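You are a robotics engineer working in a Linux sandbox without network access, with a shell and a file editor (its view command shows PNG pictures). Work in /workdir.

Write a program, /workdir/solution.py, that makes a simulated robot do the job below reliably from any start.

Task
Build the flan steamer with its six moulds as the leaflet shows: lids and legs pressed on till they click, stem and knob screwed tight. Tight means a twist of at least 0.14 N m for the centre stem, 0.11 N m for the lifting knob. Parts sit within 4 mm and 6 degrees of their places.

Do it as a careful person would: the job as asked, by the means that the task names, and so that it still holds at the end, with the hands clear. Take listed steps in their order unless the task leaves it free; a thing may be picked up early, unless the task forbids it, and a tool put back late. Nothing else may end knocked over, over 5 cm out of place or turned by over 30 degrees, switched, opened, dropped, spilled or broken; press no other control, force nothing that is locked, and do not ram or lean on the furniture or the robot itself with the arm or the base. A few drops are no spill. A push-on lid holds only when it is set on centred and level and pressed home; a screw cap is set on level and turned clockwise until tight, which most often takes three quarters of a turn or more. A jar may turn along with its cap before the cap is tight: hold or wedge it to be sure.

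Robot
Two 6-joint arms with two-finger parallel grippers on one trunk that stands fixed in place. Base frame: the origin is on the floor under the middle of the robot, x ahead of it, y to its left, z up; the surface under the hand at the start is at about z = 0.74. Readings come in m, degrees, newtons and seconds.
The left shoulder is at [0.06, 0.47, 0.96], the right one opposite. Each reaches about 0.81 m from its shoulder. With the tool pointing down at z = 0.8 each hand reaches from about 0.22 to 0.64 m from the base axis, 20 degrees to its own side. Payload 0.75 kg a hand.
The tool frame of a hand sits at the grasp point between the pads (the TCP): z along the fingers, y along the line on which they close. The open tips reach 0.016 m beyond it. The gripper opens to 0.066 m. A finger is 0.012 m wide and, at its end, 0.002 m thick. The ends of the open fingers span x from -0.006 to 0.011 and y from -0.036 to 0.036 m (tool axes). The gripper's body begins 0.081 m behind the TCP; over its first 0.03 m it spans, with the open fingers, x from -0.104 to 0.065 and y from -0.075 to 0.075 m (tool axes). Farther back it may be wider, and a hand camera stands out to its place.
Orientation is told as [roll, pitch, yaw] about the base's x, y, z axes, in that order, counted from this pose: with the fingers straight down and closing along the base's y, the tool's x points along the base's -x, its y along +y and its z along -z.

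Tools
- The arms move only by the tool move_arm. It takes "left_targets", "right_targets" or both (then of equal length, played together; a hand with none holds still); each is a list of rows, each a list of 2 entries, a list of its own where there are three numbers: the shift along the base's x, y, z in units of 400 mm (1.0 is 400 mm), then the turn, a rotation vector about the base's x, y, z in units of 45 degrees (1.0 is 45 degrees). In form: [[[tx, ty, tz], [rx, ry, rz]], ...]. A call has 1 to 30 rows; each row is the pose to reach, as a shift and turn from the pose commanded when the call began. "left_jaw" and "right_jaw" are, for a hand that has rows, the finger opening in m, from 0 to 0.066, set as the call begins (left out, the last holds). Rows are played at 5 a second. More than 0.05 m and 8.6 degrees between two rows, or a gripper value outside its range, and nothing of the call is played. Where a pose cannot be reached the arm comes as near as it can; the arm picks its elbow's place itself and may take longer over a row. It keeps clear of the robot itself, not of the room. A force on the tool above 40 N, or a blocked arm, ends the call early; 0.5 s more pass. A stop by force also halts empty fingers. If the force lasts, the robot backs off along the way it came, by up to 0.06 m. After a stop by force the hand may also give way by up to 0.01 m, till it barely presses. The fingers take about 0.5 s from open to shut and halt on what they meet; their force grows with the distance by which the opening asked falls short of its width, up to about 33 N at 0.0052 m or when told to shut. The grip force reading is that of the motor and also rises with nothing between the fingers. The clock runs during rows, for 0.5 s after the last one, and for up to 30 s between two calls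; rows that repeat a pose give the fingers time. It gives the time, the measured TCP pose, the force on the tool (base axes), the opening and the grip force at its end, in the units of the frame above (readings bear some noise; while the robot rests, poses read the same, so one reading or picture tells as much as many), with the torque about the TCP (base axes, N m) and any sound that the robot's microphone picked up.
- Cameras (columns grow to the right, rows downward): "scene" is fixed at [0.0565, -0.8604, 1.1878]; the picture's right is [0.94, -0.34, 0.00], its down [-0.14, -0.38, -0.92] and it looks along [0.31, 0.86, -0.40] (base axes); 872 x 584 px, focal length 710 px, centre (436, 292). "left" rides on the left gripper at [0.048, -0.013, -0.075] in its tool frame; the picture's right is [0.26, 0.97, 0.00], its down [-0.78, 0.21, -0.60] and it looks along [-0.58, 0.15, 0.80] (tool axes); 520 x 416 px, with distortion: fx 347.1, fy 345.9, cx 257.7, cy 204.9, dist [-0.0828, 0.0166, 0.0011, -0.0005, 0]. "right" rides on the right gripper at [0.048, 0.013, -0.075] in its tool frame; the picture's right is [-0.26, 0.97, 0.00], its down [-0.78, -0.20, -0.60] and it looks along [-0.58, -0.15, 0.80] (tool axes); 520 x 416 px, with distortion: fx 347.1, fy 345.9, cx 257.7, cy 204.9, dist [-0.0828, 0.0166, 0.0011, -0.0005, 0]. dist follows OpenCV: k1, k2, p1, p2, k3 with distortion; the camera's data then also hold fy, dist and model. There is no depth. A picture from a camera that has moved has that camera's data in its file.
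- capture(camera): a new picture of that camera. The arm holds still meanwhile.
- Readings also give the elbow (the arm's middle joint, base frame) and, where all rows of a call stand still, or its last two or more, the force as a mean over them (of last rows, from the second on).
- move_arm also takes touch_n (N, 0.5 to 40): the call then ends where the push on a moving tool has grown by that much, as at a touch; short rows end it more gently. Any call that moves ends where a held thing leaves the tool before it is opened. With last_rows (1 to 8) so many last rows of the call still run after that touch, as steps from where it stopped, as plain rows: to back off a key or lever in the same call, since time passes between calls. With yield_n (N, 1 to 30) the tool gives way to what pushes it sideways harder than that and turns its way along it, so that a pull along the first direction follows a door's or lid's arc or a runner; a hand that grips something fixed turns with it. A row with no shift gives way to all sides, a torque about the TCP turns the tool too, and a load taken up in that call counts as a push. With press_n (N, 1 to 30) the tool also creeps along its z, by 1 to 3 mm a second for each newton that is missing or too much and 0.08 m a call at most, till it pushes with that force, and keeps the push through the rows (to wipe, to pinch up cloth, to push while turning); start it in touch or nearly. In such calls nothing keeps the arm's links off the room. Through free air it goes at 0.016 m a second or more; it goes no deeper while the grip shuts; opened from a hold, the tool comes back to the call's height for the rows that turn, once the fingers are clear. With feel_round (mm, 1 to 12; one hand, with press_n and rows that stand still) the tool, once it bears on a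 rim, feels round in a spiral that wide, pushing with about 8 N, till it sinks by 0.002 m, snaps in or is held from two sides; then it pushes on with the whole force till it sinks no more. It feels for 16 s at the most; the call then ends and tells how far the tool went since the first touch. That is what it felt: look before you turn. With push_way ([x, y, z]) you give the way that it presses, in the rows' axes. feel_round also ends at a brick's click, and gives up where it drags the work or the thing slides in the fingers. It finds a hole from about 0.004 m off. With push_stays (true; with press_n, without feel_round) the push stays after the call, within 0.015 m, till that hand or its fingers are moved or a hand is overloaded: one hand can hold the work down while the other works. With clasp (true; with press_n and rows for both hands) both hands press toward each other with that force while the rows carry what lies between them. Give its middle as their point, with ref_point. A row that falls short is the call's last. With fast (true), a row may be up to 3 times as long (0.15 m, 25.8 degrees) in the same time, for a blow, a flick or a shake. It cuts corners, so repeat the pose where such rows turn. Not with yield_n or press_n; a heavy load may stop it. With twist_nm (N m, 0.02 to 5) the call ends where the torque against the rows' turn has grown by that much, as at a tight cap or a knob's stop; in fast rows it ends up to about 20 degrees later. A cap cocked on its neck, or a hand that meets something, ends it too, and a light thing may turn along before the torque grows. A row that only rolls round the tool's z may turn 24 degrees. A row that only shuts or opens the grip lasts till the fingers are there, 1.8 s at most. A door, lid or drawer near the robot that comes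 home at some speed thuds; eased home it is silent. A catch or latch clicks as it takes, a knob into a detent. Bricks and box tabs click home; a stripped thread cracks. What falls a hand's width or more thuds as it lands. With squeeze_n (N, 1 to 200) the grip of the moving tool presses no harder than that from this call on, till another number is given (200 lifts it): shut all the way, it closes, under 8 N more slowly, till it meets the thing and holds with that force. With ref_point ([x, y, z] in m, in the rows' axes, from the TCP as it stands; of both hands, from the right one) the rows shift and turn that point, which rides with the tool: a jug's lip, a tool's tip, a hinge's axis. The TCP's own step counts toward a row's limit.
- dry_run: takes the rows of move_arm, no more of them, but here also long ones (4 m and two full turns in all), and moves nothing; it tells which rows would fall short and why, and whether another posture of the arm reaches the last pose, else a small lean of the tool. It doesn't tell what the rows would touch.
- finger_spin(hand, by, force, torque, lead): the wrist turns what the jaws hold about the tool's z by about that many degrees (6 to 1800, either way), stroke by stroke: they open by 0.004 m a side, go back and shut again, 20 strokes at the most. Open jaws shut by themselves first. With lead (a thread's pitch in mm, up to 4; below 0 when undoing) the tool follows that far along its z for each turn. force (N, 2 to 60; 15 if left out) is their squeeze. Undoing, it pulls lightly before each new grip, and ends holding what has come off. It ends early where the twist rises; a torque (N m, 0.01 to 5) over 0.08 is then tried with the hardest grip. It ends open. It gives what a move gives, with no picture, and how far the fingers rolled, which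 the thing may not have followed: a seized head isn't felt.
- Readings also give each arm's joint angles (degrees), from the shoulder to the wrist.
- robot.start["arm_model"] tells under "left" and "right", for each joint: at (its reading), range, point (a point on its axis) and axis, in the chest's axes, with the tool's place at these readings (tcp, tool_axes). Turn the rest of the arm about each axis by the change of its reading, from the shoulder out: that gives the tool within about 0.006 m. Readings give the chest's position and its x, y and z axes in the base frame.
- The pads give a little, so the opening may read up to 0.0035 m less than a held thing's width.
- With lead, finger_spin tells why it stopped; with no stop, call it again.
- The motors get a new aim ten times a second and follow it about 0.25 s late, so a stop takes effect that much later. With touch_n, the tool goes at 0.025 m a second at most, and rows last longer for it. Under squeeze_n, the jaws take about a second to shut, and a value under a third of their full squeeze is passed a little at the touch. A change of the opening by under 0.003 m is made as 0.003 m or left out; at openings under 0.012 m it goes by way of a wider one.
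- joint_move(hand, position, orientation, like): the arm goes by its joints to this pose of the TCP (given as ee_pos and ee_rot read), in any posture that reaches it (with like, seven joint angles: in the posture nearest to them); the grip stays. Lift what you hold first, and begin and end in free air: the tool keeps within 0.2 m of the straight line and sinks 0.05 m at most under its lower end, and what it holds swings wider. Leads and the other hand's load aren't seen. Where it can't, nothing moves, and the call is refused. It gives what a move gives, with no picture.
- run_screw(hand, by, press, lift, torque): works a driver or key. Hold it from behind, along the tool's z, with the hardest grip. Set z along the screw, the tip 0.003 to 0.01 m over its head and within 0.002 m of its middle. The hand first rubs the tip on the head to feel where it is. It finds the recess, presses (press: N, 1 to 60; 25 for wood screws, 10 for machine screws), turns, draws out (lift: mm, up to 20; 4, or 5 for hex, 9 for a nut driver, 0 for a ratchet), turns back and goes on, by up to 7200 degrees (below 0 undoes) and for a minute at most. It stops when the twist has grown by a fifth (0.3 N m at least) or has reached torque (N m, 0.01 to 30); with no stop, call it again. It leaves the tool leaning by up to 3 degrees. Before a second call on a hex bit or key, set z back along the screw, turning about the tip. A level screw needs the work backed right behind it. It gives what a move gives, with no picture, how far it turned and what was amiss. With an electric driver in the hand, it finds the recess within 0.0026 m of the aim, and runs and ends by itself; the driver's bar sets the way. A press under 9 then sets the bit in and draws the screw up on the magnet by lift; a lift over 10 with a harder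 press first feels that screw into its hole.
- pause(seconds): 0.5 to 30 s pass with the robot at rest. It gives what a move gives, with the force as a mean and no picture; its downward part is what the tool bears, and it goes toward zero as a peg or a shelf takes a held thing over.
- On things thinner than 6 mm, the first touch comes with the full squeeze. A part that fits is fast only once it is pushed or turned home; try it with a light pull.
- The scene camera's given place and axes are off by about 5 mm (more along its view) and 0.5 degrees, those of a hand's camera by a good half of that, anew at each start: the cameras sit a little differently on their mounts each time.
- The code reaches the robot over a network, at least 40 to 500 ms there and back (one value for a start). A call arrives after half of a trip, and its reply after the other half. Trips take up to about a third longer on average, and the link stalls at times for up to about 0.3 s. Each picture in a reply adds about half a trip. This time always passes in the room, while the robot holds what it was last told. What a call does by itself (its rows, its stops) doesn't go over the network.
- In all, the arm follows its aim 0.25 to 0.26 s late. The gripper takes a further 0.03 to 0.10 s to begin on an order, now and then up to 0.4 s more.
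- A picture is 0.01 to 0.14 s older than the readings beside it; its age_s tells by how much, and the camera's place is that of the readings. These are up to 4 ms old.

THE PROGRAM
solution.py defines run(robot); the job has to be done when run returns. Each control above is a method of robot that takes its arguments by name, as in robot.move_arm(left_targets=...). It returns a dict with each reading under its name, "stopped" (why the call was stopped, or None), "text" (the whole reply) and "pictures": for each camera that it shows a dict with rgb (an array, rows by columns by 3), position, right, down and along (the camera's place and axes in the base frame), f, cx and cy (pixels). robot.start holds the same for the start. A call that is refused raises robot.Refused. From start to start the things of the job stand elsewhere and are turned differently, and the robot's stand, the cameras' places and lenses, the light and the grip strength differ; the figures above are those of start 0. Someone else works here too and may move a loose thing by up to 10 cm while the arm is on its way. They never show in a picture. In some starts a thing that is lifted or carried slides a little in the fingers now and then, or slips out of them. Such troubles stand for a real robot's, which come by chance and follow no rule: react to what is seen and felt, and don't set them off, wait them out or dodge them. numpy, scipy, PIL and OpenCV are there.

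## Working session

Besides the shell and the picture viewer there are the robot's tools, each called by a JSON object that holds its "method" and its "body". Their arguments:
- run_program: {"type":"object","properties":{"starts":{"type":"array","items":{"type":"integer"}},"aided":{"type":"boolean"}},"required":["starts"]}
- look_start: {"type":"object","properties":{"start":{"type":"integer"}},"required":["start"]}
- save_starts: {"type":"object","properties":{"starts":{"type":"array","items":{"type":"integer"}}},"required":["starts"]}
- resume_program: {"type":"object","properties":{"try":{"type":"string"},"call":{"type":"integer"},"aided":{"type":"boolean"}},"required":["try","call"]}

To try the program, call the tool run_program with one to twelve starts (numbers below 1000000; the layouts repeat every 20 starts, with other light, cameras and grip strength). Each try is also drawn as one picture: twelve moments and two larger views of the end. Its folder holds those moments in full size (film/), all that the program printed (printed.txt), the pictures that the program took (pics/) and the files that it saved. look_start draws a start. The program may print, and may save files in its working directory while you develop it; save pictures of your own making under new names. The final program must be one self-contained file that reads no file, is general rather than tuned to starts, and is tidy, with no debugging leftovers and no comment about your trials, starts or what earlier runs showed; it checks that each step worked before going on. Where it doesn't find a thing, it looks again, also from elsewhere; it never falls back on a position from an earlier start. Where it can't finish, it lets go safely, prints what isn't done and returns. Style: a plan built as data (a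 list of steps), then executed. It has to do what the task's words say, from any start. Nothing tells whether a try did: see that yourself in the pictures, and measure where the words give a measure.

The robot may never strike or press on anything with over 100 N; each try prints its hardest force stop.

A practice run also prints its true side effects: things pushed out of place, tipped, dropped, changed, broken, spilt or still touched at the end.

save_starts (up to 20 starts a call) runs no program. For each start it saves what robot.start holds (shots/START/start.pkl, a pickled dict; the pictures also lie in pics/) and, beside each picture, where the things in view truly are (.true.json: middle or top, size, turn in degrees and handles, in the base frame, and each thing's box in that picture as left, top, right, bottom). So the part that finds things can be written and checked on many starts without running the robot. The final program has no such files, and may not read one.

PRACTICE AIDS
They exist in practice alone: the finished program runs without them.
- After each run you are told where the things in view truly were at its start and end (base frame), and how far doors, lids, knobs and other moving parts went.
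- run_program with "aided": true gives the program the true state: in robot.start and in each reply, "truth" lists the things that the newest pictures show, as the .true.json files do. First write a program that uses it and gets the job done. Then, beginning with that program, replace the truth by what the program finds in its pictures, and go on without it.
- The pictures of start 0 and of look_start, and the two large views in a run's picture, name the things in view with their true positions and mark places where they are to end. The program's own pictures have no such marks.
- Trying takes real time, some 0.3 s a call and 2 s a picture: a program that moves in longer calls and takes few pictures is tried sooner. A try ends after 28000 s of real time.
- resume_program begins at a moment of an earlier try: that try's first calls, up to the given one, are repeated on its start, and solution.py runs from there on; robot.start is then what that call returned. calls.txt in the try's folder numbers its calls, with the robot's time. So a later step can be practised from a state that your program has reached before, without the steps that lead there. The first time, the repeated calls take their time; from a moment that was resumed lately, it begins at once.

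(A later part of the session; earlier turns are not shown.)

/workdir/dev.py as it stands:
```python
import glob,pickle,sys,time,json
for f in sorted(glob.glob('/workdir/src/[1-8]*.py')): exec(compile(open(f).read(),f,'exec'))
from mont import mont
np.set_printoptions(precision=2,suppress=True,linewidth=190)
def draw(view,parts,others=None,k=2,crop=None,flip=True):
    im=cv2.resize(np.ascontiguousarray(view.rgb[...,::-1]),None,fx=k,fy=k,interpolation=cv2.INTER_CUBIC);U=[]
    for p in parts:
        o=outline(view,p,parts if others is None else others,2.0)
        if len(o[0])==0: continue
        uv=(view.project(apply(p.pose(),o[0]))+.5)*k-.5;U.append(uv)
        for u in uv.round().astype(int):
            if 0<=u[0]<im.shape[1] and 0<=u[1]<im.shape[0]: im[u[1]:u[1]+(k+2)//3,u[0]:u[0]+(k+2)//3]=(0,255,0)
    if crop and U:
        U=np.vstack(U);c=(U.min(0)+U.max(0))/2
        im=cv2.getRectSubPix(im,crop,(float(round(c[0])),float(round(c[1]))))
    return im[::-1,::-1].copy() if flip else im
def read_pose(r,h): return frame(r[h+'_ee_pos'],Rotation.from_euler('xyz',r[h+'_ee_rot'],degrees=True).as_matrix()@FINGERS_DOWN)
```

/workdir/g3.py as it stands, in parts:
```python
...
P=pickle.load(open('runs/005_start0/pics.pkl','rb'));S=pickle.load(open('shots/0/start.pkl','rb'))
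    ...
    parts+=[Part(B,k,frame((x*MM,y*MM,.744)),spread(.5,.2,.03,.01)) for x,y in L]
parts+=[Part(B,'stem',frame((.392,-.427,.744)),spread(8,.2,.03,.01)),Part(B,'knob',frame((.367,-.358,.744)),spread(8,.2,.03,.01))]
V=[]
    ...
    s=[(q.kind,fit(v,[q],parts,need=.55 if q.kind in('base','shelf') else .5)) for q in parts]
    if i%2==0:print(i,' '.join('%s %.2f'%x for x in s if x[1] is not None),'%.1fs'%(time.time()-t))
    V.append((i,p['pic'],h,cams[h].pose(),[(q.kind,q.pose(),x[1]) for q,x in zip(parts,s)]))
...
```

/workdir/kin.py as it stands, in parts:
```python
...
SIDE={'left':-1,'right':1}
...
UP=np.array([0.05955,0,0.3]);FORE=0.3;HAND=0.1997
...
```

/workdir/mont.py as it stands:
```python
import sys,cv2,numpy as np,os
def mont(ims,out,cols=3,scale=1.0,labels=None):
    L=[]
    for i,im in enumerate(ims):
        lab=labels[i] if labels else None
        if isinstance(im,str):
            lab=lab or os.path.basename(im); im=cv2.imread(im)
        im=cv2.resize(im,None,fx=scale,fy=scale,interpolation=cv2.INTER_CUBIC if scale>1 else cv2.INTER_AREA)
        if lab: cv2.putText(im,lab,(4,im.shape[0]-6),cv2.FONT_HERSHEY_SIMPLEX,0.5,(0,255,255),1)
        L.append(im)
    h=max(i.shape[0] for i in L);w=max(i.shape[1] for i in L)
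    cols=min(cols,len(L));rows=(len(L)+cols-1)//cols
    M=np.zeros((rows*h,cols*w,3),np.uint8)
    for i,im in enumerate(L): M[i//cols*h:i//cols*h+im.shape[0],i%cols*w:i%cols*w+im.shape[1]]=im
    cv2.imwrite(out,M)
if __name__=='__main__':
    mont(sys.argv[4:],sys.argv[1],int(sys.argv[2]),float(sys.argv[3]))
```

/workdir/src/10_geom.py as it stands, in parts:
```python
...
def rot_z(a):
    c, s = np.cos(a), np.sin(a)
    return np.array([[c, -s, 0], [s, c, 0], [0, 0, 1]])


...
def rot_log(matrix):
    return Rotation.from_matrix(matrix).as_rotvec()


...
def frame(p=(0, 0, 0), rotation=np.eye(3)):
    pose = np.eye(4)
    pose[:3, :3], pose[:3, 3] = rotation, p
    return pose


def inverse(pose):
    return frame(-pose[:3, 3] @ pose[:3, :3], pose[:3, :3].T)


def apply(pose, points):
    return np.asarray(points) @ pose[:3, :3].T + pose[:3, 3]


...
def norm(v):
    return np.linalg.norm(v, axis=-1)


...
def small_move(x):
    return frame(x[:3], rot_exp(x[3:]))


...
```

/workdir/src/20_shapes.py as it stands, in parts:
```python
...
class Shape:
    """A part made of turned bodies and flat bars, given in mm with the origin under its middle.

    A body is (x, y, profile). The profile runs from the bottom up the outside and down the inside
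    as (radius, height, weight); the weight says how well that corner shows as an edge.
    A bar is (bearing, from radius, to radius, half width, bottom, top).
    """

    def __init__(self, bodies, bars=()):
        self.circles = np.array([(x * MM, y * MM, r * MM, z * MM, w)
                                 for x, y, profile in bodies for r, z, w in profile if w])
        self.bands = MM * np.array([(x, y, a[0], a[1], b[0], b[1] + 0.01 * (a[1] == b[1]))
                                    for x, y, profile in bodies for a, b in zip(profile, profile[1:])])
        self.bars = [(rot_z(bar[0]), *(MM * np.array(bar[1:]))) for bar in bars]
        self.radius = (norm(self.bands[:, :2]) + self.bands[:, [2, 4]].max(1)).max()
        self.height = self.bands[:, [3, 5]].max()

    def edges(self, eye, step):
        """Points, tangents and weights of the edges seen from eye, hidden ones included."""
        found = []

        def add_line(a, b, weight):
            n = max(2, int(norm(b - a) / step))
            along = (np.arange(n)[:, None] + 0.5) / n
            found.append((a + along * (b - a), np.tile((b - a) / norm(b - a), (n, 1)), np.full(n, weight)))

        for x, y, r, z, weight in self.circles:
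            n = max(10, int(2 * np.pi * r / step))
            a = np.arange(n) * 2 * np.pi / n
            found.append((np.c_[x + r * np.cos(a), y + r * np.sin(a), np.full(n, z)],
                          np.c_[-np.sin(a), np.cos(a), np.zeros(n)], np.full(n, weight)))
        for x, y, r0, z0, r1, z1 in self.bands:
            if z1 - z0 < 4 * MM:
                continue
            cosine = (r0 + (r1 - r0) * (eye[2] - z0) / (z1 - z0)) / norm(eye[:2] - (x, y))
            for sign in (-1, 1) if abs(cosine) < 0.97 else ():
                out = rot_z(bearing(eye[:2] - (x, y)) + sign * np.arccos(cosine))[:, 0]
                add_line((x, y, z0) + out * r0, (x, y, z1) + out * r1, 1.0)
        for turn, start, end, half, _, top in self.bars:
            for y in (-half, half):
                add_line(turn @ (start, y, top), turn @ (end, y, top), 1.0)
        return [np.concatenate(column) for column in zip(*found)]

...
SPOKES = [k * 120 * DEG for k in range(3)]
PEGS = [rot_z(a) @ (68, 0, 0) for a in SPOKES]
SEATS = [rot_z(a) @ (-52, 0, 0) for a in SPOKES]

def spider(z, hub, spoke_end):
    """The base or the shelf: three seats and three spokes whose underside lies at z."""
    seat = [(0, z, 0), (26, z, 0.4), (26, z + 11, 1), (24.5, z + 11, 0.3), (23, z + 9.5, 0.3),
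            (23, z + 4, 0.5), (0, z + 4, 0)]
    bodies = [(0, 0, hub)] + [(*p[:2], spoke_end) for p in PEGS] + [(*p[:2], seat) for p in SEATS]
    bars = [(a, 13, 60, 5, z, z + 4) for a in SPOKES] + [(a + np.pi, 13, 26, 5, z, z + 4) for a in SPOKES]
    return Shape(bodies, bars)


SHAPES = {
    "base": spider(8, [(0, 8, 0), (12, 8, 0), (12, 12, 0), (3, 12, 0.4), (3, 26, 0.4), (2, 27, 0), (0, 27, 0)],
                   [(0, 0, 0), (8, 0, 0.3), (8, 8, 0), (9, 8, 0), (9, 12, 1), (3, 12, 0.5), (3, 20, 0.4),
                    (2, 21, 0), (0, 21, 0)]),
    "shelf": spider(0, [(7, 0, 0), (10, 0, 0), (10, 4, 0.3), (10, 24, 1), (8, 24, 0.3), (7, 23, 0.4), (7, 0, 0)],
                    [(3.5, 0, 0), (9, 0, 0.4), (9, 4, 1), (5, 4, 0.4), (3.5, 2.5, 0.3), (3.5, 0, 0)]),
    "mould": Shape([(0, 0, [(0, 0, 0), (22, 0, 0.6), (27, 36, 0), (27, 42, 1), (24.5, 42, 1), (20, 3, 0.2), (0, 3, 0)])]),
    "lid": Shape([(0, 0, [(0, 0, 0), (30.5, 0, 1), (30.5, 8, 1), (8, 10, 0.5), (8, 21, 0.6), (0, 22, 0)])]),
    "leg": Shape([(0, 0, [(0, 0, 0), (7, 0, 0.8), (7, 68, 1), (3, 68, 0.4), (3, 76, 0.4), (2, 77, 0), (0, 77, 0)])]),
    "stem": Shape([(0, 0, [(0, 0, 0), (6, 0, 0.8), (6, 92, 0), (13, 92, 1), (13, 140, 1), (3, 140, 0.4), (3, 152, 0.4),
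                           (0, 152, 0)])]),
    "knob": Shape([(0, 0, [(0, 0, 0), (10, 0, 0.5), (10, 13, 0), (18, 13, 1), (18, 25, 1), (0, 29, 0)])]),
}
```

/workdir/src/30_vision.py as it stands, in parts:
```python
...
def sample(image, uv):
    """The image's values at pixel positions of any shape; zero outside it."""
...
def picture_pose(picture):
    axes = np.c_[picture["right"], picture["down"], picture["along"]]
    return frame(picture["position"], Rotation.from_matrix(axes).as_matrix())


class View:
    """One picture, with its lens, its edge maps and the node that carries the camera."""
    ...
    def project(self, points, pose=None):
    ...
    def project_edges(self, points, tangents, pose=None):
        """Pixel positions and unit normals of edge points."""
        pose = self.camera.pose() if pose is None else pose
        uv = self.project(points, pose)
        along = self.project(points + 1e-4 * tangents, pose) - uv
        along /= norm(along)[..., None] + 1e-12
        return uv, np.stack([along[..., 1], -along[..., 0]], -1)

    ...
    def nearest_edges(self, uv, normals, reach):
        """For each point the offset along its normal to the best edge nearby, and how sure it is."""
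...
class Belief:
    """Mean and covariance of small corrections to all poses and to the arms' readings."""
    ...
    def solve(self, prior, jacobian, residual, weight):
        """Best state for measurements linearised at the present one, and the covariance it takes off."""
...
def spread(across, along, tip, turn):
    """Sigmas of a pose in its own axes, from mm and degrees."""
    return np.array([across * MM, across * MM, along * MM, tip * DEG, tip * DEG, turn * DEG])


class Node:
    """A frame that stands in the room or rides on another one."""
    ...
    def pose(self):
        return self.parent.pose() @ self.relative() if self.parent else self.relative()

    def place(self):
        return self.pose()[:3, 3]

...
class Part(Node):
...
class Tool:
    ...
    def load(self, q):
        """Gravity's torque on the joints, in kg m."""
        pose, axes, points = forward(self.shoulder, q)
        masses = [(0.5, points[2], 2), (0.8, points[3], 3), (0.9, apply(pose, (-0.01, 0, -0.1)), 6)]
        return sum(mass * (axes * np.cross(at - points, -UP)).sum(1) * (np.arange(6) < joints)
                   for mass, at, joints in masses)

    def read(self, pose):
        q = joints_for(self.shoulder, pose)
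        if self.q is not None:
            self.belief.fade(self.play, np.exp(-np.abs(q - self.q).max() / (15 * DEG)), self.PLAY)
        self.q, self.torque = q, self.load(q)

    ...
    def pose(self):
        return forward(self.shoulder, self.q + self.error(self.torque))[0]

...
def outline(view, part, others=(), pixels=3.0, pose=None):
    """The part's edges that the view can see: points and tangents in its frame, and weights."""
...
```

```bash
cd /workdir
cat > g4.py <<'EOF'
from dev import *
V,M=pickle.load(open('tmp/V.pkl','rb'));V={v[0]:v for v in V}
def show(i,kind,n,k,crop=(400,520)):
    _,pic,h,cp,L=V[i];B=Belief();v=View(pic,Node(B,None,cp,np.zeros(6)));v.clear*=M[h]
    parts=[Part(B,a,b,np.zeros(6)) for a,b,c in L]
    c=sorted([p for p,l in zip(parts,L) if p.kind==kind and l[2] is not None],key=lambda p:norm(p.place()-cp[:3,3]))
    return draw(v,[c[n]],parts,k,crop)
if __name__=='__main__':
    mont([show(33,'stem',0,1.7),show(29,'stem',0,2),show(37,'knob',0,4),show(29,'knob',0,4),show(37,'leg',0,3.5),show(38,'lid',0,2.4),show(29,'lid',1,3.5),show(18,'mould',0,4),show(54,'mould',0,3),show(50,'mould',0,3),show(30,'shelf',0,3),show(25,'shelf',0,3)],'tmp/m.png',4)
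EOF
sed -i 's/im\[u\[1\]:u\[1\]+(k+2)\/\/3,u\[0\]:u\[0\]+(k+2)\/\/3\]/im[u[1]:u[1]+1+(k>2),u[0]:u[0]+1+(k>2)]/' dev.py; python3 g4.py
```

```text
(no output)
```

View /workdir/tmp/m.png

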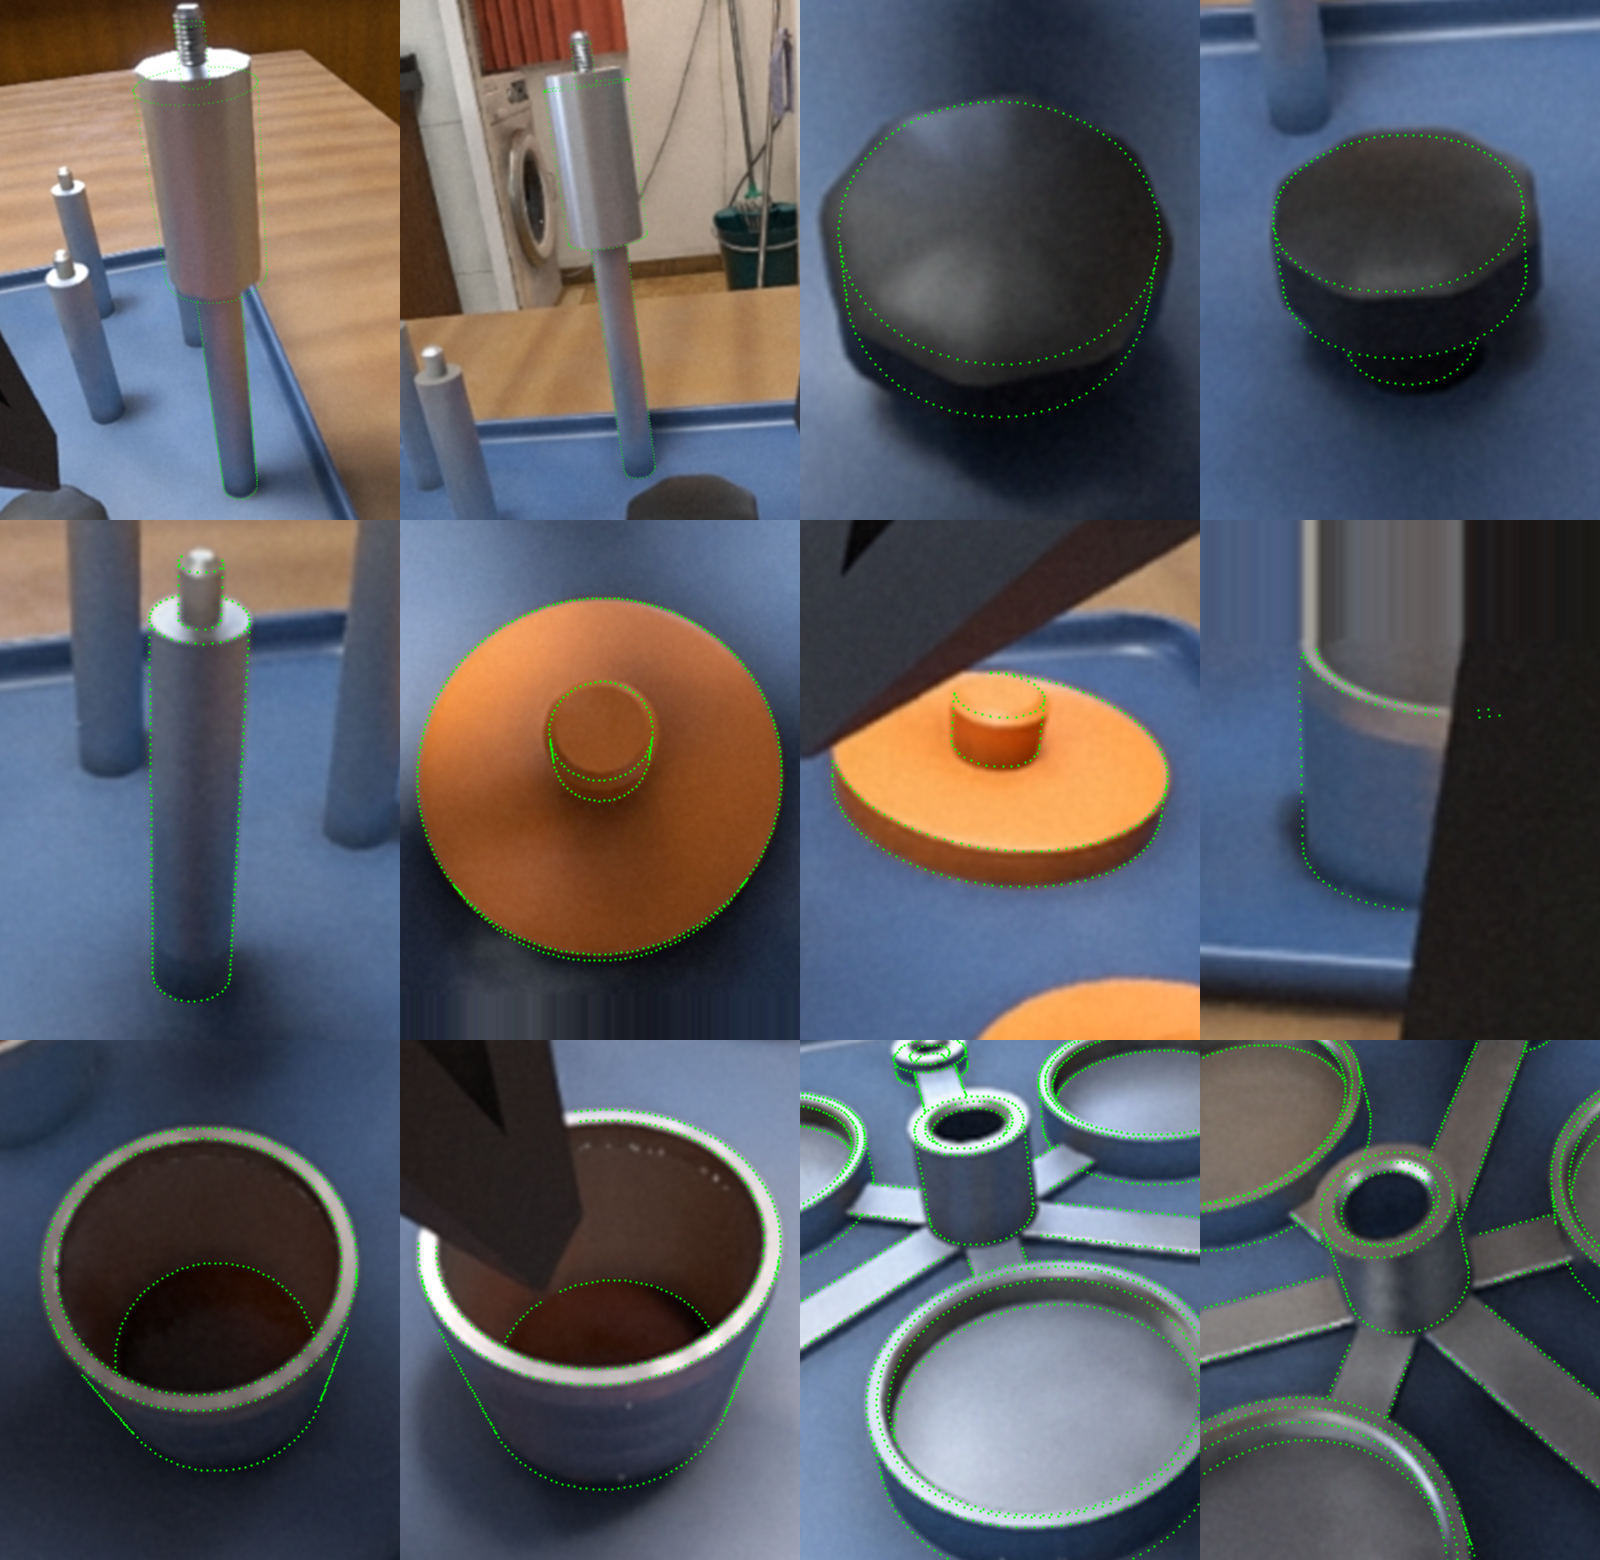

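```bash
cd /workdir; python3 - <<'EOF'
s=open('src/20_shapes.py').read()
s=s.replace('''    A bar is (bearing, from radius, to radius, half width, bottom, top).
    """

    def __init__(self, bodies, bars=()):
''','''    A bar is (bearing, from radius, to radius, half width, bottom, top). An octagon is (radius, height).
    """

    def __init__(self, bodies, bars=(), octagons=()):
        self.octagons = MM * np.array(octagons)
''')
s=s.replace('''        return [np.concatenate(column) for column in zip(*found)]''','''        for (r, z), k in itertools.product(self.octagons, range(8)):
            add_line(rot_z((k - 0.5) * 45 * DEG) @ (r, 0, z), rot_z((k + 0.5) * 45 * DEG) @ (r, 0, z), 1.0)
        return [np.concatenate(column) for column in zip(*found)]''')
i=s.index('    "lid": Shape')
s=s[:i]+'''    "lid": Shape([(0, 0, [(0, 0, 0), (30.5, 0, 1), (30.5, 8, 1), (9, 10, 0.5), (9, 21, 0.6), (8, 22, 0), (0, 22, 0)])]),
    "leg": Shape([(0, 0, [(0, 0, 0), (7, 0, 0.8), (7, 68, 1), (3, 68, 0.4), (3, 76, 0.4), (2, 77, 0), (0, 77, 0)])]),
    "stem": Shape([(0, 0, [(0, 0, 0), (6, 0, 0.8), (6, 92, 0), (12.7, 92, 1), (12.7, 144, 1), (3, 144, 0.4),
                           (3, 154, 0.4), (0, 154, 0)])]),
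    "knob": Shape([(0, 0, [(0, 0, 0), (11, 0, 0.5), (11, 15, 0), (18.4, 15, 0), (18.4, 18, 0), (18.4, 21, 0), (18.4, 24, 0), (0, 28, 0)])],
                  octagons=[(20, 15), (20, 24)]),
}


'''
open('src/20_shapes.py','w').write(s)
s=open('g3.py').read()
s=s.replace("Part(B,'stem',frame((.392,-.427,.744)),spread(8,.2,.03,.01)),Part(B,'knob',frame((.367,-.358,.744)),spread(8,.2,.03,.01))","Part(B,'stem',frame((.3895,-.424,.744)),spread(1,.2,.03,.01)),Part(B,'knob',frame((.368,-.362,.744),rot_z(22.5*DEG)),spread(2,.2,.03,10))").replace("if i%2==0:","if 0:")
open('g3.py','w').write(s)
EOF
cat > g5.py <<'EOF'
from dev import *
def measure(D,kinds):
    for kind in kinds:
        sh=SHAPES[kind];feats=[('c',r,z) for r,z in sorted({(round(c[2],5),round(c[3],5)) for c in sh.circles})]+[('o',r,z) for r,z in sh.octagons]
        feats+=[('s',b[2],b[3],b[4],b[5]) for b in np.unique(sh.bands[:,:]*[0,0,1,1,1,1],axis=0) if b[5]-b[3]>=4*MM]
        O=[(v,p,outline(v,p,parts)) for v,parts,ok in D for p in ok if p.kind==kind and norm(p.place()-v.camera.place())<.26]
        cs=np.unique(sh.bands[:,:2],axis=0)
        for f in feats:
            rows=[]
            for v,p,(X,T,W) in O:
                d=X[:,None,:2]-cs;r=norm(d)
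                if f[0]=='s': on=(abs(r-(f[1]+(f[3]-f[1])*(X[:,2:]-f[2])/(f[4]-f[2])))<1e-5)&(abs(T[:,2:])>.5)&(X[:,2:]>f[2])&(X[:,2:]<f[4])
                else: on=(abs(r-f[1])<(1e-5 if f[0]=='c' else 2e-3))&(abs(X[:,2:]-f[2])<1e-5)
                i,j=np.nonzero(on)
                if len(i)<3: continue
                out=np.c_[d[i,j]/r[i,j,None],0*i];P=p.pose();uv,n=v.project_edges(apply(P,X[i]),T[i]@P[:3,:3].T)
                J=np.array([((v.project(apply(P,X[i]+e*MM))-uv)*n).sum(1) for e in(out,UP)]).T
                rows.append((v,uv,n,J))
            if not rows: continue
            x=np.zeros(2)
            for reach in (3,2,2,1.5,1.5,1.5):
                R=[(J,*v.nearest_edges(uv+n*(J@x)[:,None],n,reach)) for v,uv,n,J in rows];J,o,w=(np.concatenate(c) for c in zip(*R))
                W=w/(1+(2.5*o/reach)**2);x=x+np.linalg.solve(J.T@(J*W[:,None])+np.diag([1,1 if f[0]!='s' else 1e6]),J.T@(W*o))
            print(kind,f[0],np.array(f[1:])*1000,'->',np.array(f[1:3])*1000+x,'hit %.2f n %d'%(((w>0)&(abs(o)<.9)).mean(),len(o)))
if __name__=='__main__':
    V,M=pickle.load(open('tmp/V.pkl','rb'));D=[]
    for _,pic,h,cp,L in V:
        B=Belief();v=View(pic,Node(B,None,cp,np.zeros(6)));v.clear*=M[h]
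        parts=[Part(B,a,b,np.zeros(6)) for a,b,c in L];D.append((v,parts,[p for p,l in zip(parts,L) if l[2] and l[2]>.5]))
    measure(D,sys.argv[1:] or SHAPES)
EOF
python3 g3.py; python3 g5.py
```

```text
left [-0.8   0.89 -0.77  2.39  2.2   2.15] [ 0.   -0.06 -1.54 -0.72 -3.09  0.  ] [ 1.29  0.1  -3.3 ]
right [ 1.21  1.07 -0.7  -3.26  0.51  3.73] [ 0.   -0.26  0.01 -1.22 -0.85 -0.  ] [ 0.89 -2.64 -4.01]
base [422.67 -40.27 740.55]
shelf [ 453.14 -261.17  743.18]
stem [ 389.59 -424.08  744.09]
knob [ 368.51 -361.16  743.97]
base c [ 3. 12.] -> [ 2.77 12.17] hit 0.85 n 415
base c [ 3. 20.] -> [ 3.08 20.01] hit 0.51 n 516
base c [ 3. 26.] -> [ 1.88 26.12] hit 0.56 n 199
base c [8. 0.] -> [ 7.09 -1.29] hit 0.39 n 590
base c [ 9. 12.] -> [ 9.12 11.96] hit 0.75 n 1554
base c [23. 12.] -> [23.08 12.9 ] hit 0.89 n 2293
base c [23.  17.5] -> [22.91 18.42] hit 0.62 n 4181
base c [24.5 19. ] -> [23.86 17.8 ] hit 0.63 n 4648
base c [26.  8.] -> [25.76  8.43] hit 0.73 n 2021
base c [26. 19.] -> [26.14 19.01] hit 0.93 n 4968
base s [ 3. 12.  3. 20.] -> [ 2.89 12.  ] hit 0.77 n 603
base s [ 3. 12.  3. 26.] -> [ 2.91 12.  ] hit 0.76 n 727
base s [8. 0. 8. 8.] -> [ 7.75 -0.  ] hit 0.46 n 89
base s [ 9.  8.  9. 12.] -> [8.95 8.  ] hit 0.71 n 165
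base s [26.  8. 26. 19.] -> [25.94  8.  ] hit 0.78 n 618
shelf c [3.5 2.5] -> [3.39 2.44] hit 0.29 n 239
shelf c [5. 4.] -> [4.19 4.09] hit 0.41 n 365
shelf c [ 7. 23.] -> [ 6.41 23.64] hit 0.92 n 130
shelf c [ 8. 24.] -> [ 7.56 25.45] hit 0.43 n 161
shelf c [9. 0.] -> [8.84 0.86] hit 0.71 n 205
shelf c [9. 4.] -> [9.47 4.52] hit 0.33 n 624
shelf c [10.  4.] -> [10.84  4.12] hit 0.57 n 91
shelf c [10. 24.] -> [11.03 25.18] hit 0.78 n 206
shelf c [23.  4.] -> [23.17  4.52] hit 0.83 n 888
shelf c [23.   9.5] -> [23.12  9.8 ] hit 0.67 n 1424
shelf c [24.5 11. ] -> [24. 11.] hit 0.59 n 1605
shelf c [26.  0.] -> [25.91  1.05] hit 0.73 n 496
shelf c [26. 11.] -> [26.07 10.87] hit 0.91 n 1703
shelf s [9. 0. 9. 4.] -> [8.84 0.  ] hit 0.57 n 65
shelf s [10.  4. 10. 24.] -> [10.98  4.  ] hit 0.67 n 118
shelf s [26.  0. 26. 11.] -> [25.93  0.  ] hit 0.78 n 194
mould c [20.  3.] -> [19.14  4.57] hit 0.79 n 347
mould c [22.  0.] -> [20.24 -3.35] hit 0.36 n 335
mould c [24.5 42. ] -> [24.27 41.91] hit 1.00 n 950
mould c [27. 42.] -> [27.21 42.12] hit 0.99 n 1041
mould s [22.  0. 27. 36.] -> [21.59  0.  ] hit 0.66 n 415
mould s [27. 36. 27. 42.] -> [27.05 36.  ] hit 0.92 n 62
lid c [ 9. 10.] -> [7.83 8.8 ] hit 0.90 n 167
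lid c [ 9. 21.] -> [ 9.   19.86] hit 0.77 n 337
lid c [30.5  0. ] -> [30.33 -0.11] hit 0.86 n 397
lid c [30.5  8. ] -> [30.58  7.88] hit 0.99 n 1244
lid s [ 9. 10.  9. 21.] -> [ 8.8 10. ] hit 0.54 n 128
lid s [30.5  0.  30.5  8. ] -> [30.54 -0.  ] hit 0.92 n 74
leg c [ 3. 68.] -> [ 2.78 68.02] hit 0.71 n 51
leg c [ 3. 76.] -> [ 2.89 75.38] hit 0.53 n 70
leg c [7. 0.] -> [7.02 0.05] hit 0.87 n 153
leg c [ 7. 68.] -> [ 7.04 68.02] hit 0.75 n 190
leg s [ 3. 68.  3. 76.] -> [ 2.96 68.  ] hit 0.72 n 72
leg s [ 7.  0.  7. 68.] -> [ 6.91 -0.  ] hit 0.80 n 776
stem c [6. 0.] -> [ 5.88 -0.  ] hit 0.94 n 36
stem c [12.7 92. ] -> [11.98 91.81] hit 0.57 n 49
stem c [ 12.7 144. ] -> [ 12.04 143.94] hit 0.43 n 21
stem s [  3. 144.   3. 154.] -> [  2.64 144.  ] hit 0.86 n 7
stem s [ 6.  0.  6. 92.] -> [5.96 0.  ] hit 0.79 n 243
stem s [ 12.7  92.   12.7 144. ] -> [12.23 92.  ] hit 0.51 n 83
knob c [11.  0.] -> [10.27  0.18] hit 0.33 n 3
knob o [20. 15.] -> [19.94 14.39] hit 0.52 n 23
knob o [20. 24.] -> [19.96 24.07] hit 0.66 n 29
```

```bash
cd /workdir; python3 - <<'EOF'
s=open('src/20_shapes.py').read()
i=s.index('def spider')
s=s[:i]+'''def spider(z, hub, spoke_end):
    """The base or the shelf: three seats and three spokes whose underside lies at z."""
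    seat = [(0, z, 0), (26, z, 0.4), (26.1, z + 10, 1), (24, z + 10, 0), (23, z + 9, 0.4),
            (23, z + 3.6, 0.7), (0, z + 3.6, 0)]
    bodies = [(0, 0, hub)] + [(*p[:2], spoke_end) for p in PEGS] + [(*p[:2], seat) for p in SEATS]
    bars = [(a, 13, 60, 5, z, z + 3) for a in SPOKES] + [(a + np.pi, 13, 26, 5, z, z + 3) for a in SPOKES]
    return Shape(bodies, bars)


SHAPES = {
    "base": spider(10, [(0, 10, 0), (12, 10, 0), (12, 13, 0), (2.9, 13, 0.6), (2.9, 26, 0), (2, 27, 0.3), (0, 27, 0)],
                   [(0, 0, 0), (7.8, 0, 0), (7.8, 10, 0), (9, 10, 0), (9.1, 13, 1), (2.9, 13, 0.6), (2.9, 21, 0.3),
                    (2, 22, 0), (0, 22, 0)]),
    "shelf": spider(0, [(6.5, 0, 0), (11, 0, 0), (11, 3, 0.3), (11, 24, 1), (7.5, 24, 0), (6.5, 23, 0.7), (6.5, 0, 0)],
                    [(3.4, 0, 0), (9, 0, 0.5), (9, 5, 1), (4.4, 5, 0.3), (3.4, 4, 0.6), (3.4, 0, 0)]),
    "mould": Shape([(0, 0, [(0, 0, 0), (21.5, 0, 0.3), (27, 35, 0), (27.1, 42, 1), (24.2, 42, 1), (19.2, 4.5, 0.4),
                            (0, 4.5, 0)])]),
    "lid": Shape([(0, 0, [(0, 0, 0), (30.5, 0, 0.8), (30.5, 8, 1), (8.5, 10, 0.5), (9, 20.5, 0.6), (7.5, 22, 0),
                          (0, 22, 0)])]),
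    "leg": Shape([(0, 0, [(0, 0, 0), (7, 0, 1), (7, 68, 1), (2.9, 68, 0.4), (2.9, 76, 0.3), (2, 77, 0), (0, 77, 0)])]),
    "stem": Shape([(0, 0, [(0, 0, 0), (6, 0, 1), (6, 92, 0), (12.1, 92, 1), (12.1, 144, 1), (2.8, 144, 0.4),
                           (2.8, 154, 0.3), (0, 154, 0)])]),
    "knob": Shape([(0, 0, [(0, 0, 0), (10.5, 0, 0.5), (10.5, 14.5, 0), (18.4, 14.5, 0), (18.4, 18, 0), (18.4, 21, 0),
                           (18.4, 24, 0), (0, 28, 0)])], octagons=[(20, 14.5), (20, 24)]),
}


'''
open('src/20_shapes.py','w').write(s)
EOF
python3 g3.py; python3 g5.py shelf stem mould | cut -c1-70; python3 -c "
import pickle,cv2,numpy as np
from mont import mont
from g4 import *
ims=[]
for i in range(20):
    d=pickle.load(open(f'shots/{i}/start.pkl','rb'));ims.append((d['pictures']['right']['rgb'],d['pictures']['left']['rgb']))
a=np.mean([i[0] for i in ims],0);b=np.mean([i[1] for i in ims],0)
f=lambda a:(255*(a[...,::-1]/255)**.5).astype(np.uint8)
P=pickle.load(open('runs/005_start0/pics.pkl','rb'))
mont([f(a),f(b),f(ims[0][0].astype(float)),f(ims[3][0].astype(float)),f(ims[7][1].astype(float)),f(P[0]['pic']['rgb'].astype(float)),show(30,'shelf',0,2,(520,416)),show(26,'shelf',0,1.5,(520,416)),show(33,'stem',0,1.3,(520,416))],'tmp/m.png',3)
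"
```

```text
left [-0.81  0.83 -0.64  2.4   2.23  2.14] [ 0.   -0.08 -1.74 -0.53 -2.29  0.  ] [ 1.27  0.08 -3.06]
right [ 1.26  0.74 -0.51 -3.32  0.57  3.83] [ 0.   -0.07 -0.3  -0.25 -0.99 -0.  ] [ 0.91 -2.76 -3.17]
base [422.56 -40.07 740.02]
shelf [ 453.22 -261.3   744.08]
stem [ 389.58 -424.1   744.17]
knob [ 368.54 -361.37  743.98]
shelf c [3.4 4. ] -> [3.58 4.06] hit 0.70 n 231
shelf c [4.4 5. ] -> [4.99 6.12] hit 0.73 n 319
shelf c [ 6.5 23. ] -> [ 6.43 22.6 ] hit 0.97 n 120
shelf c [9. 0.] -> [8.98 0.05] hit 0.72 n 204
shelf c [9. 5.] -> [9.08 5.88] hit 0.92 n 623
shelf c [11.  3.] -> [10.9   3.08] hit 0.61 n 100
shelf c [11. 24.] -> [11.07 24.14] hit 0.79 n 229
shelf c [23.   3.6] -> [23.18  3.6 ] hit 0.85 n 895
shelf c [23.  9.] -> [23.09  8.95] hit 0.68 n 1437
shelf c [26.  0.] -> [25.95  0.03] hit 0.74 n 487
shelf c [26.1 10. ] -> [26.11  9.9 ] hit 0.92 n 1701
shelf s [9. 0. 9. 5.] -> [8.94 0.  ] hit 0.57 n 91
shelf s [11.  3. 11. 24.] -> [11.03  3.  ] hit 0.65 n 124
shelf s [26.   0.  26.1 10. ] -> [25.88  0.  ] hit 0.82 n 175
stem c [  2.8 144. ] -> [  2.05 143.87] hit 0.29 n 7
stem c [  2.8 154. ] -> [  2.64 154.04] hit 0.42 n 12
stem c [6. 0.] -> [ 5.79 -0.  ] hit 0.92 n 49
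stem c [12.1 92. ] -> [11.62 91.82] hit 0.68 n 73
stem c [ 12.1 144. ] -> [ 11.91 144.07] hit 0.80 n 69
stem s [  2.8 144.    2.8 154. ] -> [  2.8 144. ] hit 0.81 n 21
stem s [ 6.  0.  6. 92.] -> [5.89 0.  ] hit 0.85 n 366
stem s [ 12.1  92.   12.1 144. ] -> [11.8 92. ] hit 0.69 n 157
mould c [19.2  4.5] -> [19.13  4.62] hit 0.81 n 343
mould c [21.5  0. ] -> [21.6   2.99] hit 0.70 n 320
mould c [24.2 42. ] -> [24.27 41.95] hit 1.00 n 939
mould c [27.1 42. ] -> [27.19 42.15] hit 1.00 n 1042
mould s [21.5  0.  27.  35. ] -> [21.23  0.  ] hit 0.73 n 406
mould s [27.  35.  27.1 42. ] -> [26.95 35.  ] hit 0.87 n 70
```

View /workdir/tmp/m.png

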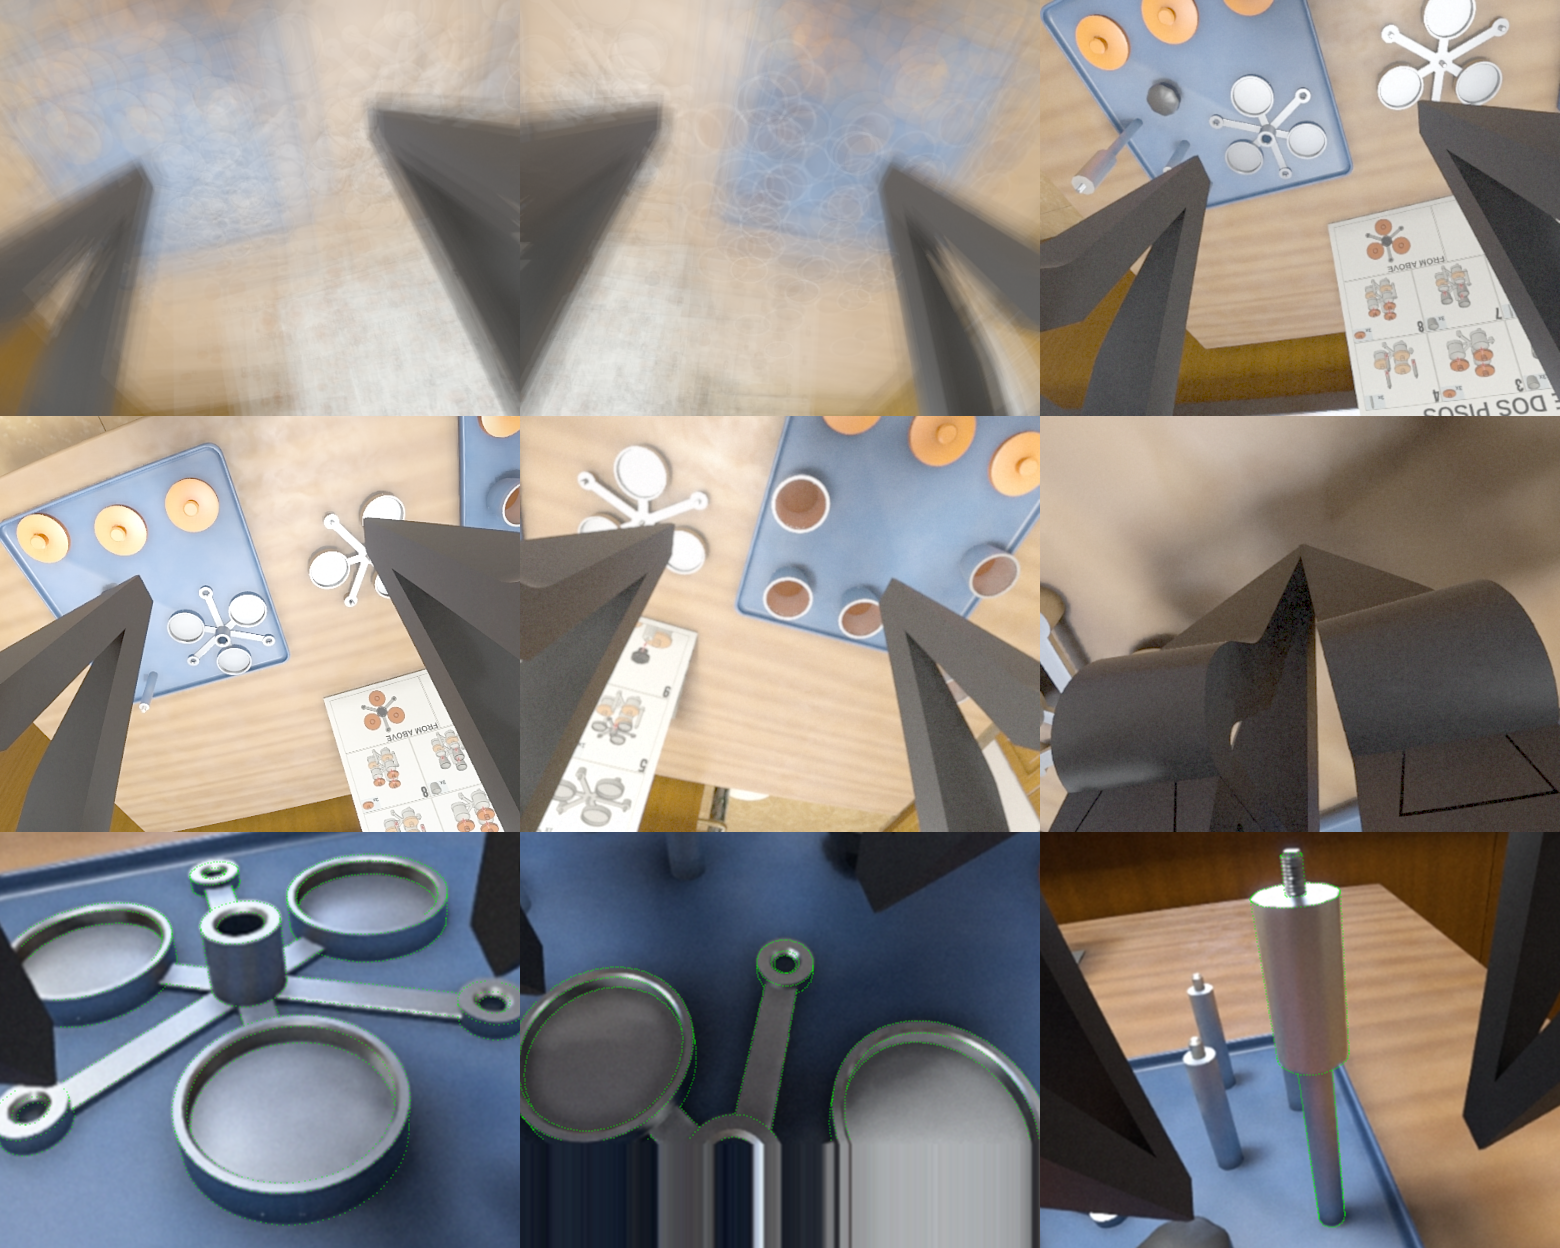

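```bash
cd /workdir; python3 - <<'EOF'
s=open('src/20_shapes.py').read()
s=s.replace("[(3.4, 0, 0), (9, 0, 0.5), (9, 5, 1), (4.4, 5, 0.3), (3.4, 4, 0.6), (3.4, 0, 0)]","[(3.5, 0, 0), (9, 0, 0.5), (9, 6, 1), (5, 6, 0.4), (3.5, 4.3, 0.6), (3.5, 0, 0)]")
s=s.replace("(21.5, 0, 0.3), (27, 35, 0), (27.1, 42, 1), (24.2, 42, 1), (19.2, 4.5, 0.4),\n                            (0, 4.5, 0)]","(20, 0, 0), (21.7, 3, 0.4), (27, 35, 0), (27.1, 42, 1), (24.2, 42, 1),\n                            (19.2, 4.5, 0.4), (0, 4.5, 0)]")
s=s.replace("12.1, ","11.8, ").replace("(6.5, 23, 0.7)","(6.5, 22.6, 0.7)").replace("(7.5, 24, 0)","(8, 24, 0)")
open('src/20_shapes.py','w').write(s)
EOF
cat > g6.py <<'EOF'
from dev import *
from scipy.optimize import least_squares
D=[]
for i in range(20):
    S=pickle.load(open(f'shots/{i}/start.pkl','rb'))
    for h in SIDE:
        m=S['arm_model'][h];T=frame(S[h+'_ee_pos'],Rotation.from_matrix(np.array(m['tool_axes']).T).as_matrix())
        T=read_pose(S,h);mount=inverse(T)@picture_pose(S['pictures'][h]);D.append([i,h,S['pictures'][h],mount,.066])
for h in SIDE:
    ms=[d[3] for d in D if d[1]==h];mm=frame(np.mean([m[:3,3] for m in ms],0),Rotation.from_matrix([m[:3,:3] for m in ms]).mean().as_matrix())
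    print(h,mm[:3,3]*1000,np.std([m[:3,3] for m in ms],0)*1000,Rotation.from_matrix(mm[:3,:3]).as_rotvec(degrees=True),np.std([rot_log(m[:3,:3]@mm[:3,:3].T) for m in ms],0)/DEG)
    for d in D:
        if d[1]==h:d[3]=mm
L=pickle.load(open('runs/003_start0/log.pkl','rb'))
for k in(-5,-3,-1): D.append([0,'left',L[k]['pictures']['left'],D[0][3],L[k-1]['left_grip_width']]);print(D[-1][4])
P=pickle.load(open('runs/005_start0/pics.pkl','rb'));D.append([0,'right',P[0]['pic'],D[1][3],P[0]['read']['right_grip_width']]);print(D[-1][4])
v=View(D[1][2],None);mt=D[1][3]
def ray(uv):
    xy=cv2.undistortPoints(np.array([[uv]],float),np.array([[v.focal[0],0,v.centre[0]],[0,v.focal[1],v.centre[1]],[0,0,1]]),v.dist).ravel();return mt[:3,:3]@np.r_[xy,1]
def tri(a,b):
    f=lambda x:np.r_[v.project(np.array([x[0],-x[1],x[2]])*MM,mt)-a,v.project(x*MM,mt)-b]
    s=least_squares(f,[0,33,16]);print(s.x,s.fun)
tri((143,163),(371,106));tri((153,187),(370,137))
for a in[(153,187),(103,415)]: r=ray(a);print((mt[:3,3]+r*(-.033-mt[1,3])/r[1])*1000)
for a in[(370,137),(519,410)]: r=ray(a);print((mt[:3,3]+r*(.033-mt[1,3])/r[1])*1000)
pickle.dump(D,open('tmp/D.pkl','wb'))
EOF
python3 g6.py
```

```text
left [ 48.13 -12.88 -73.49] [0.71 0.63 0.6 ] [-31.16 -23.99  72.43] [0.07 0.06 0.06]
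right [ 48.1   12.74 -74.72] [0.38 0.4  0.68] [-25.69 -33.36 100.8 ] [0.07 0.06 0.06]
0.066
0.03
0.0
0.0
[ 7.08 34.1  16.54] [-0.22 -0.86  0.18  0.78]
[ 1.37 31.67 10.27] [-0.01 -0.04  0.01  0.03]
[ -0.05 -33.    12.81]
[-11.17 -33.   -48.24]
[-1.92 33.   16.26]
[ -3.77  33.   -57.52]
```

```bash
cd /workdir; cat > g7.py <<'EOF'
from dev import *
P=pickle.load(open('runs/005_start0/pics.pkl','rb'))
for h in SIDE:
    ms=[inverse(read_pose(p['read'],h))@picture_pose(p['pic']) for p in P if p['cam']==h]
    print(h,np.median([m[:3,3] for m in ms],0)*1000,np.std([m[:3,3] for m in ms],0)*1000,np.median([rot_log(m[:3,:3]) for m in ms],0)/DEG)
    print(np.array([m[:3,3] for m in ms[:6]]).T*1000)
for i in range(8):
    S=pickle.load(open(f'shots/{i}/start.pkl','rb'))
    print(i,*[(inverse(read_pose(S,h))@picture_pose(S['pictures'][h]))[:3,3]*1000 for h in SIDE],S['right_ee_pos'],S['right_ee_rot'])
EOF
python3 g7.py
```

```text
left [ 48.46 -12.22 -73.61] [0.69 0.39 0.19] [-31.27 -24.03  72.44]
[[ 49.31  49.49  48.61  49.03  48.12  48.75]
 [-12.39 -12.55 -12.22 -12.18 -12.22 -12.21]
 [-73.38 -73.85 -73.58 -73.74 -73.52 -73.85]]
right [ 48.64  12.77 -74.89] [0.34 0.38 0.17] [-25.76 -33.46 100.78]
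[[ 48.6   48.83  48.69  48.55  48.69  48.51]
 [ 13.    13.17  12.91  12.87  12.91  12.82]
 [-74.71 -74.53 -74.93 -74.93 -74.93 -74.91]]
0 [ 47.79 -12.28 -73.72] [ 48.75  12.65 -74.89] [0.3166, -0.158, 1.0827] [-0.5, 0.5, 0.0]
1 [ 47.69 -13.21 -73.51] [ 48.23  13.01 -75.21] [0.3303, -0.1278, 1.0048] [-0.6, 0.4, 0.0]
2 [ 48.59 -12.03 -73.58] [ 48.02  12.14 -74.86] [0.4644, -0.2994, 0.9845] [-0.2, 0.7, 0.0]
3 [ 48.79 -13.47 -73.75] [ 47.89  12.88 -74.64] [0.3407, -0.244, 1.0804] [-0.4, 0.3, 0.0]
4 [ 45.8  -11.74 -71.03] [ 48.53  12.57 -74.94] [0.3328, -0.1197, 1.0129] [-0.7, 0.5, 0.1]
5 [ 47.82 -13.51 -73.53] [ 48.05  13.35 -74.7 ] [0.3697, -0.1955, 0.9903] [-0.5, 0.5, 0.0]
6 [ 47.86 -13.4  -73.61] [ 48.53  13.11 -75.2 ] [0.3267, -0.1365, 1.0054] [-0.6, 0.4, 0.0]
7 [ 48.89 -12.97 -73.34] [ 48.09  12.78 -74.64] [0.2713, -0.1027, 1.0593] [-0.4, 0.3, 0.0]
```

```bash
cd /workdir; cat >> g6.py <<'EOF'
def back(uv,y=None,depth=None):
    r=ray(uv);return (mt[:3,3]+r*((y*MM-mt[1,3])/r[1] if y is not None else depth*MM))*1000
# right camera; near finger is +y.  points relative to the pad (y - half opening)
G=np.array([[back((500,117),depth=62),back((371,106),34.5),back((370,137),33),back((480,340),33)],[back((20,232),depth=85),back((143,163),-34.5),back((153,187),-33),back((115,360),-33)]])
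G[0,:,1]-=33;G[1,:,1]+=33;G0=G.copy()
def pts(G,h,w):
    X=[];T=[]
    for f in(0,1):
        g=G[f]*MM+[0,w/2*(1-2*f),0];g=g*[1,SIDE[h],1]
        for k,n in enumerate((30,8,40)):
            t=np.linspace(*((.03,.95),(.2,.8),(.04,.97))[k],n)[:,None];X.append(g[k]+t*(g[k+1]-g[k]));T.append(np.tile((g[k+1]-g[k])/norm(g[k+1]-g[k]),(n,1)))
    return np.vstack(X),np.vstack(T)
Vs=[View(d[2],None) for d in D];keys=sorted({(d[0],d[1]) for d in D});mx={k:np.zeros(6) for k in keys}
sig=spread(1.5,2,.2,.2)
for reach in(14,12,10,8,6,4,3,2,2,1.5,1.5,1.5,1.5):
    n=24+6*len(keys);H=np.diag(np.r_[np.full(24,1/6.**2),np.tile(1/sig**2,len(keys))]);b=H@np.r_[(G-G0).ravel(),np.concatenate([mx[k] for k in keys])];sh=[]
    for d,v in zip(D,Vs):
        k=(d[0],d[1]);X,T=pts(G,d[1],d[4]);cp=lambda x:d[3]@small_move(x)
        uv,nn=v.project_edges(X,T,cp(mx[k]));o,w=v.nearest_edges(uv,nn,reach)
        dark=sample(v.smooth,uv+nn*(o-2)[:,None]).sum(1),sample(v.smooth,uv+nn*(o+2)[:,None]).sum(1)
        w=w*(abs(dark[0]-dark[1])>(90 if reach>3 else 30))
        if d[4]<.01: w=w*(uv[:,1]<180)*(np.arange(156)%78<30)
        elif d[4]<.05: w=w*(uv[:,1]<260)
        J=np.zeros((len(X),n))
        for j,e in enumerate(np.eye(24)): J[:,j]=((v.project(pts(G+e.reshape(2,4,3)*.01,d[1],d[4])[0],cp(mx[k]))-uv)*nn).sum(1)/.01
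        for j,e in enumerate(np.eye(6)): J[:,24+6*keys.index(k)+j]=((v.project(X,cp(mx[k]+e*1e-6))-uv)*nn).sum(1)/1e-6
        W=w/(1+(2.5*o/reach)**2)*(1 if d[4]>.05 or reach<7 else 0.02);H+=J.T@(J*W[:,None]);b-=J.T@(W*o);sh.append(((w>0)&(abs(o)<.9)).mean())
    x=-np.linalg.solve(H,b);G+=x[:24].reshape(2,4,3)
    for j,k in enumerate(keys): mx[k]+=x[24+6*j:30+6*j]
print(G.round(1).tolist(),np.array(sh))
for h in SIDE:
    A=np.array([np.r_[D[0 if h=='left' else 1][3][:3,:3]@mx[k][:3]*1000,mx[k][3:]/DEG] for k in keys if k[1]==h]);print(h,'start0',A[0],'mean',A.mean(0),'std',A.std(0))
print([back(a,depth=d).round(0).tolist() for a,d in(((278,203),43),((447,160),38),((530,280),33),((208,222),50),((42,242),55),((5,300),52))])
EOF
python3 g6.py | tail -8
```

```text
[-11.17 -33.   -48.24]
[-1.92 33.   16.26]
[ -3.77  33.   -57.52]
[[[15.7, 14.3, -16.1], [9.2, 0.1, 16.6], [-1.5, 0.2, 17.2], [-20.6, 5.3, -41.4]], [[15.3, -13.3, -15.3], [8.8, 0.4, 16.5], [-1.7, 0.1, 17.1], [-17.8, -3.3, -35.2]]] [0.97 0.96 0.95 0.98 0.99 0.95 0.94 0.96 0.94 0.96 0.94 0.94 0.97 0.96 0.95 0.98 0.97 0.97 0.94 0.97 0.93 0.97 0.96 0.94 0.53 0.87 0.94 0.99 0.99 0.97 0.94 0.96 0.99 0.99 0.96 0.92 0.97
 0.97 0.97 0.98 0.89 0.54 0.26 0.38]
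left start0 [ 1.94 -0.23 -2.37 -0.04 -0.34 -0.1 ] mean [ 0.2  -0.05 -1.09  0.01  0.07  0.01] std [2.68 1.73 3.72 0.1  0.14 0.23]
right start0 [ 1.07 -2.79 -1.67 -0.09 -0.13 -0.09] mean [-0.15 -0.08  1.05 -0.02  0.07  0.01] std [2.23 1.63 2.68 0.11 0.14 0.17]
[[23.0, 9.0, -40.0], [25.0, 29.0, -41.0], [16.0, 33.0, -53.0], [19.0, -2.0, -36.0], [21.0, -31.0, -34.0], [17.0, -37.0, -42.0]]
```

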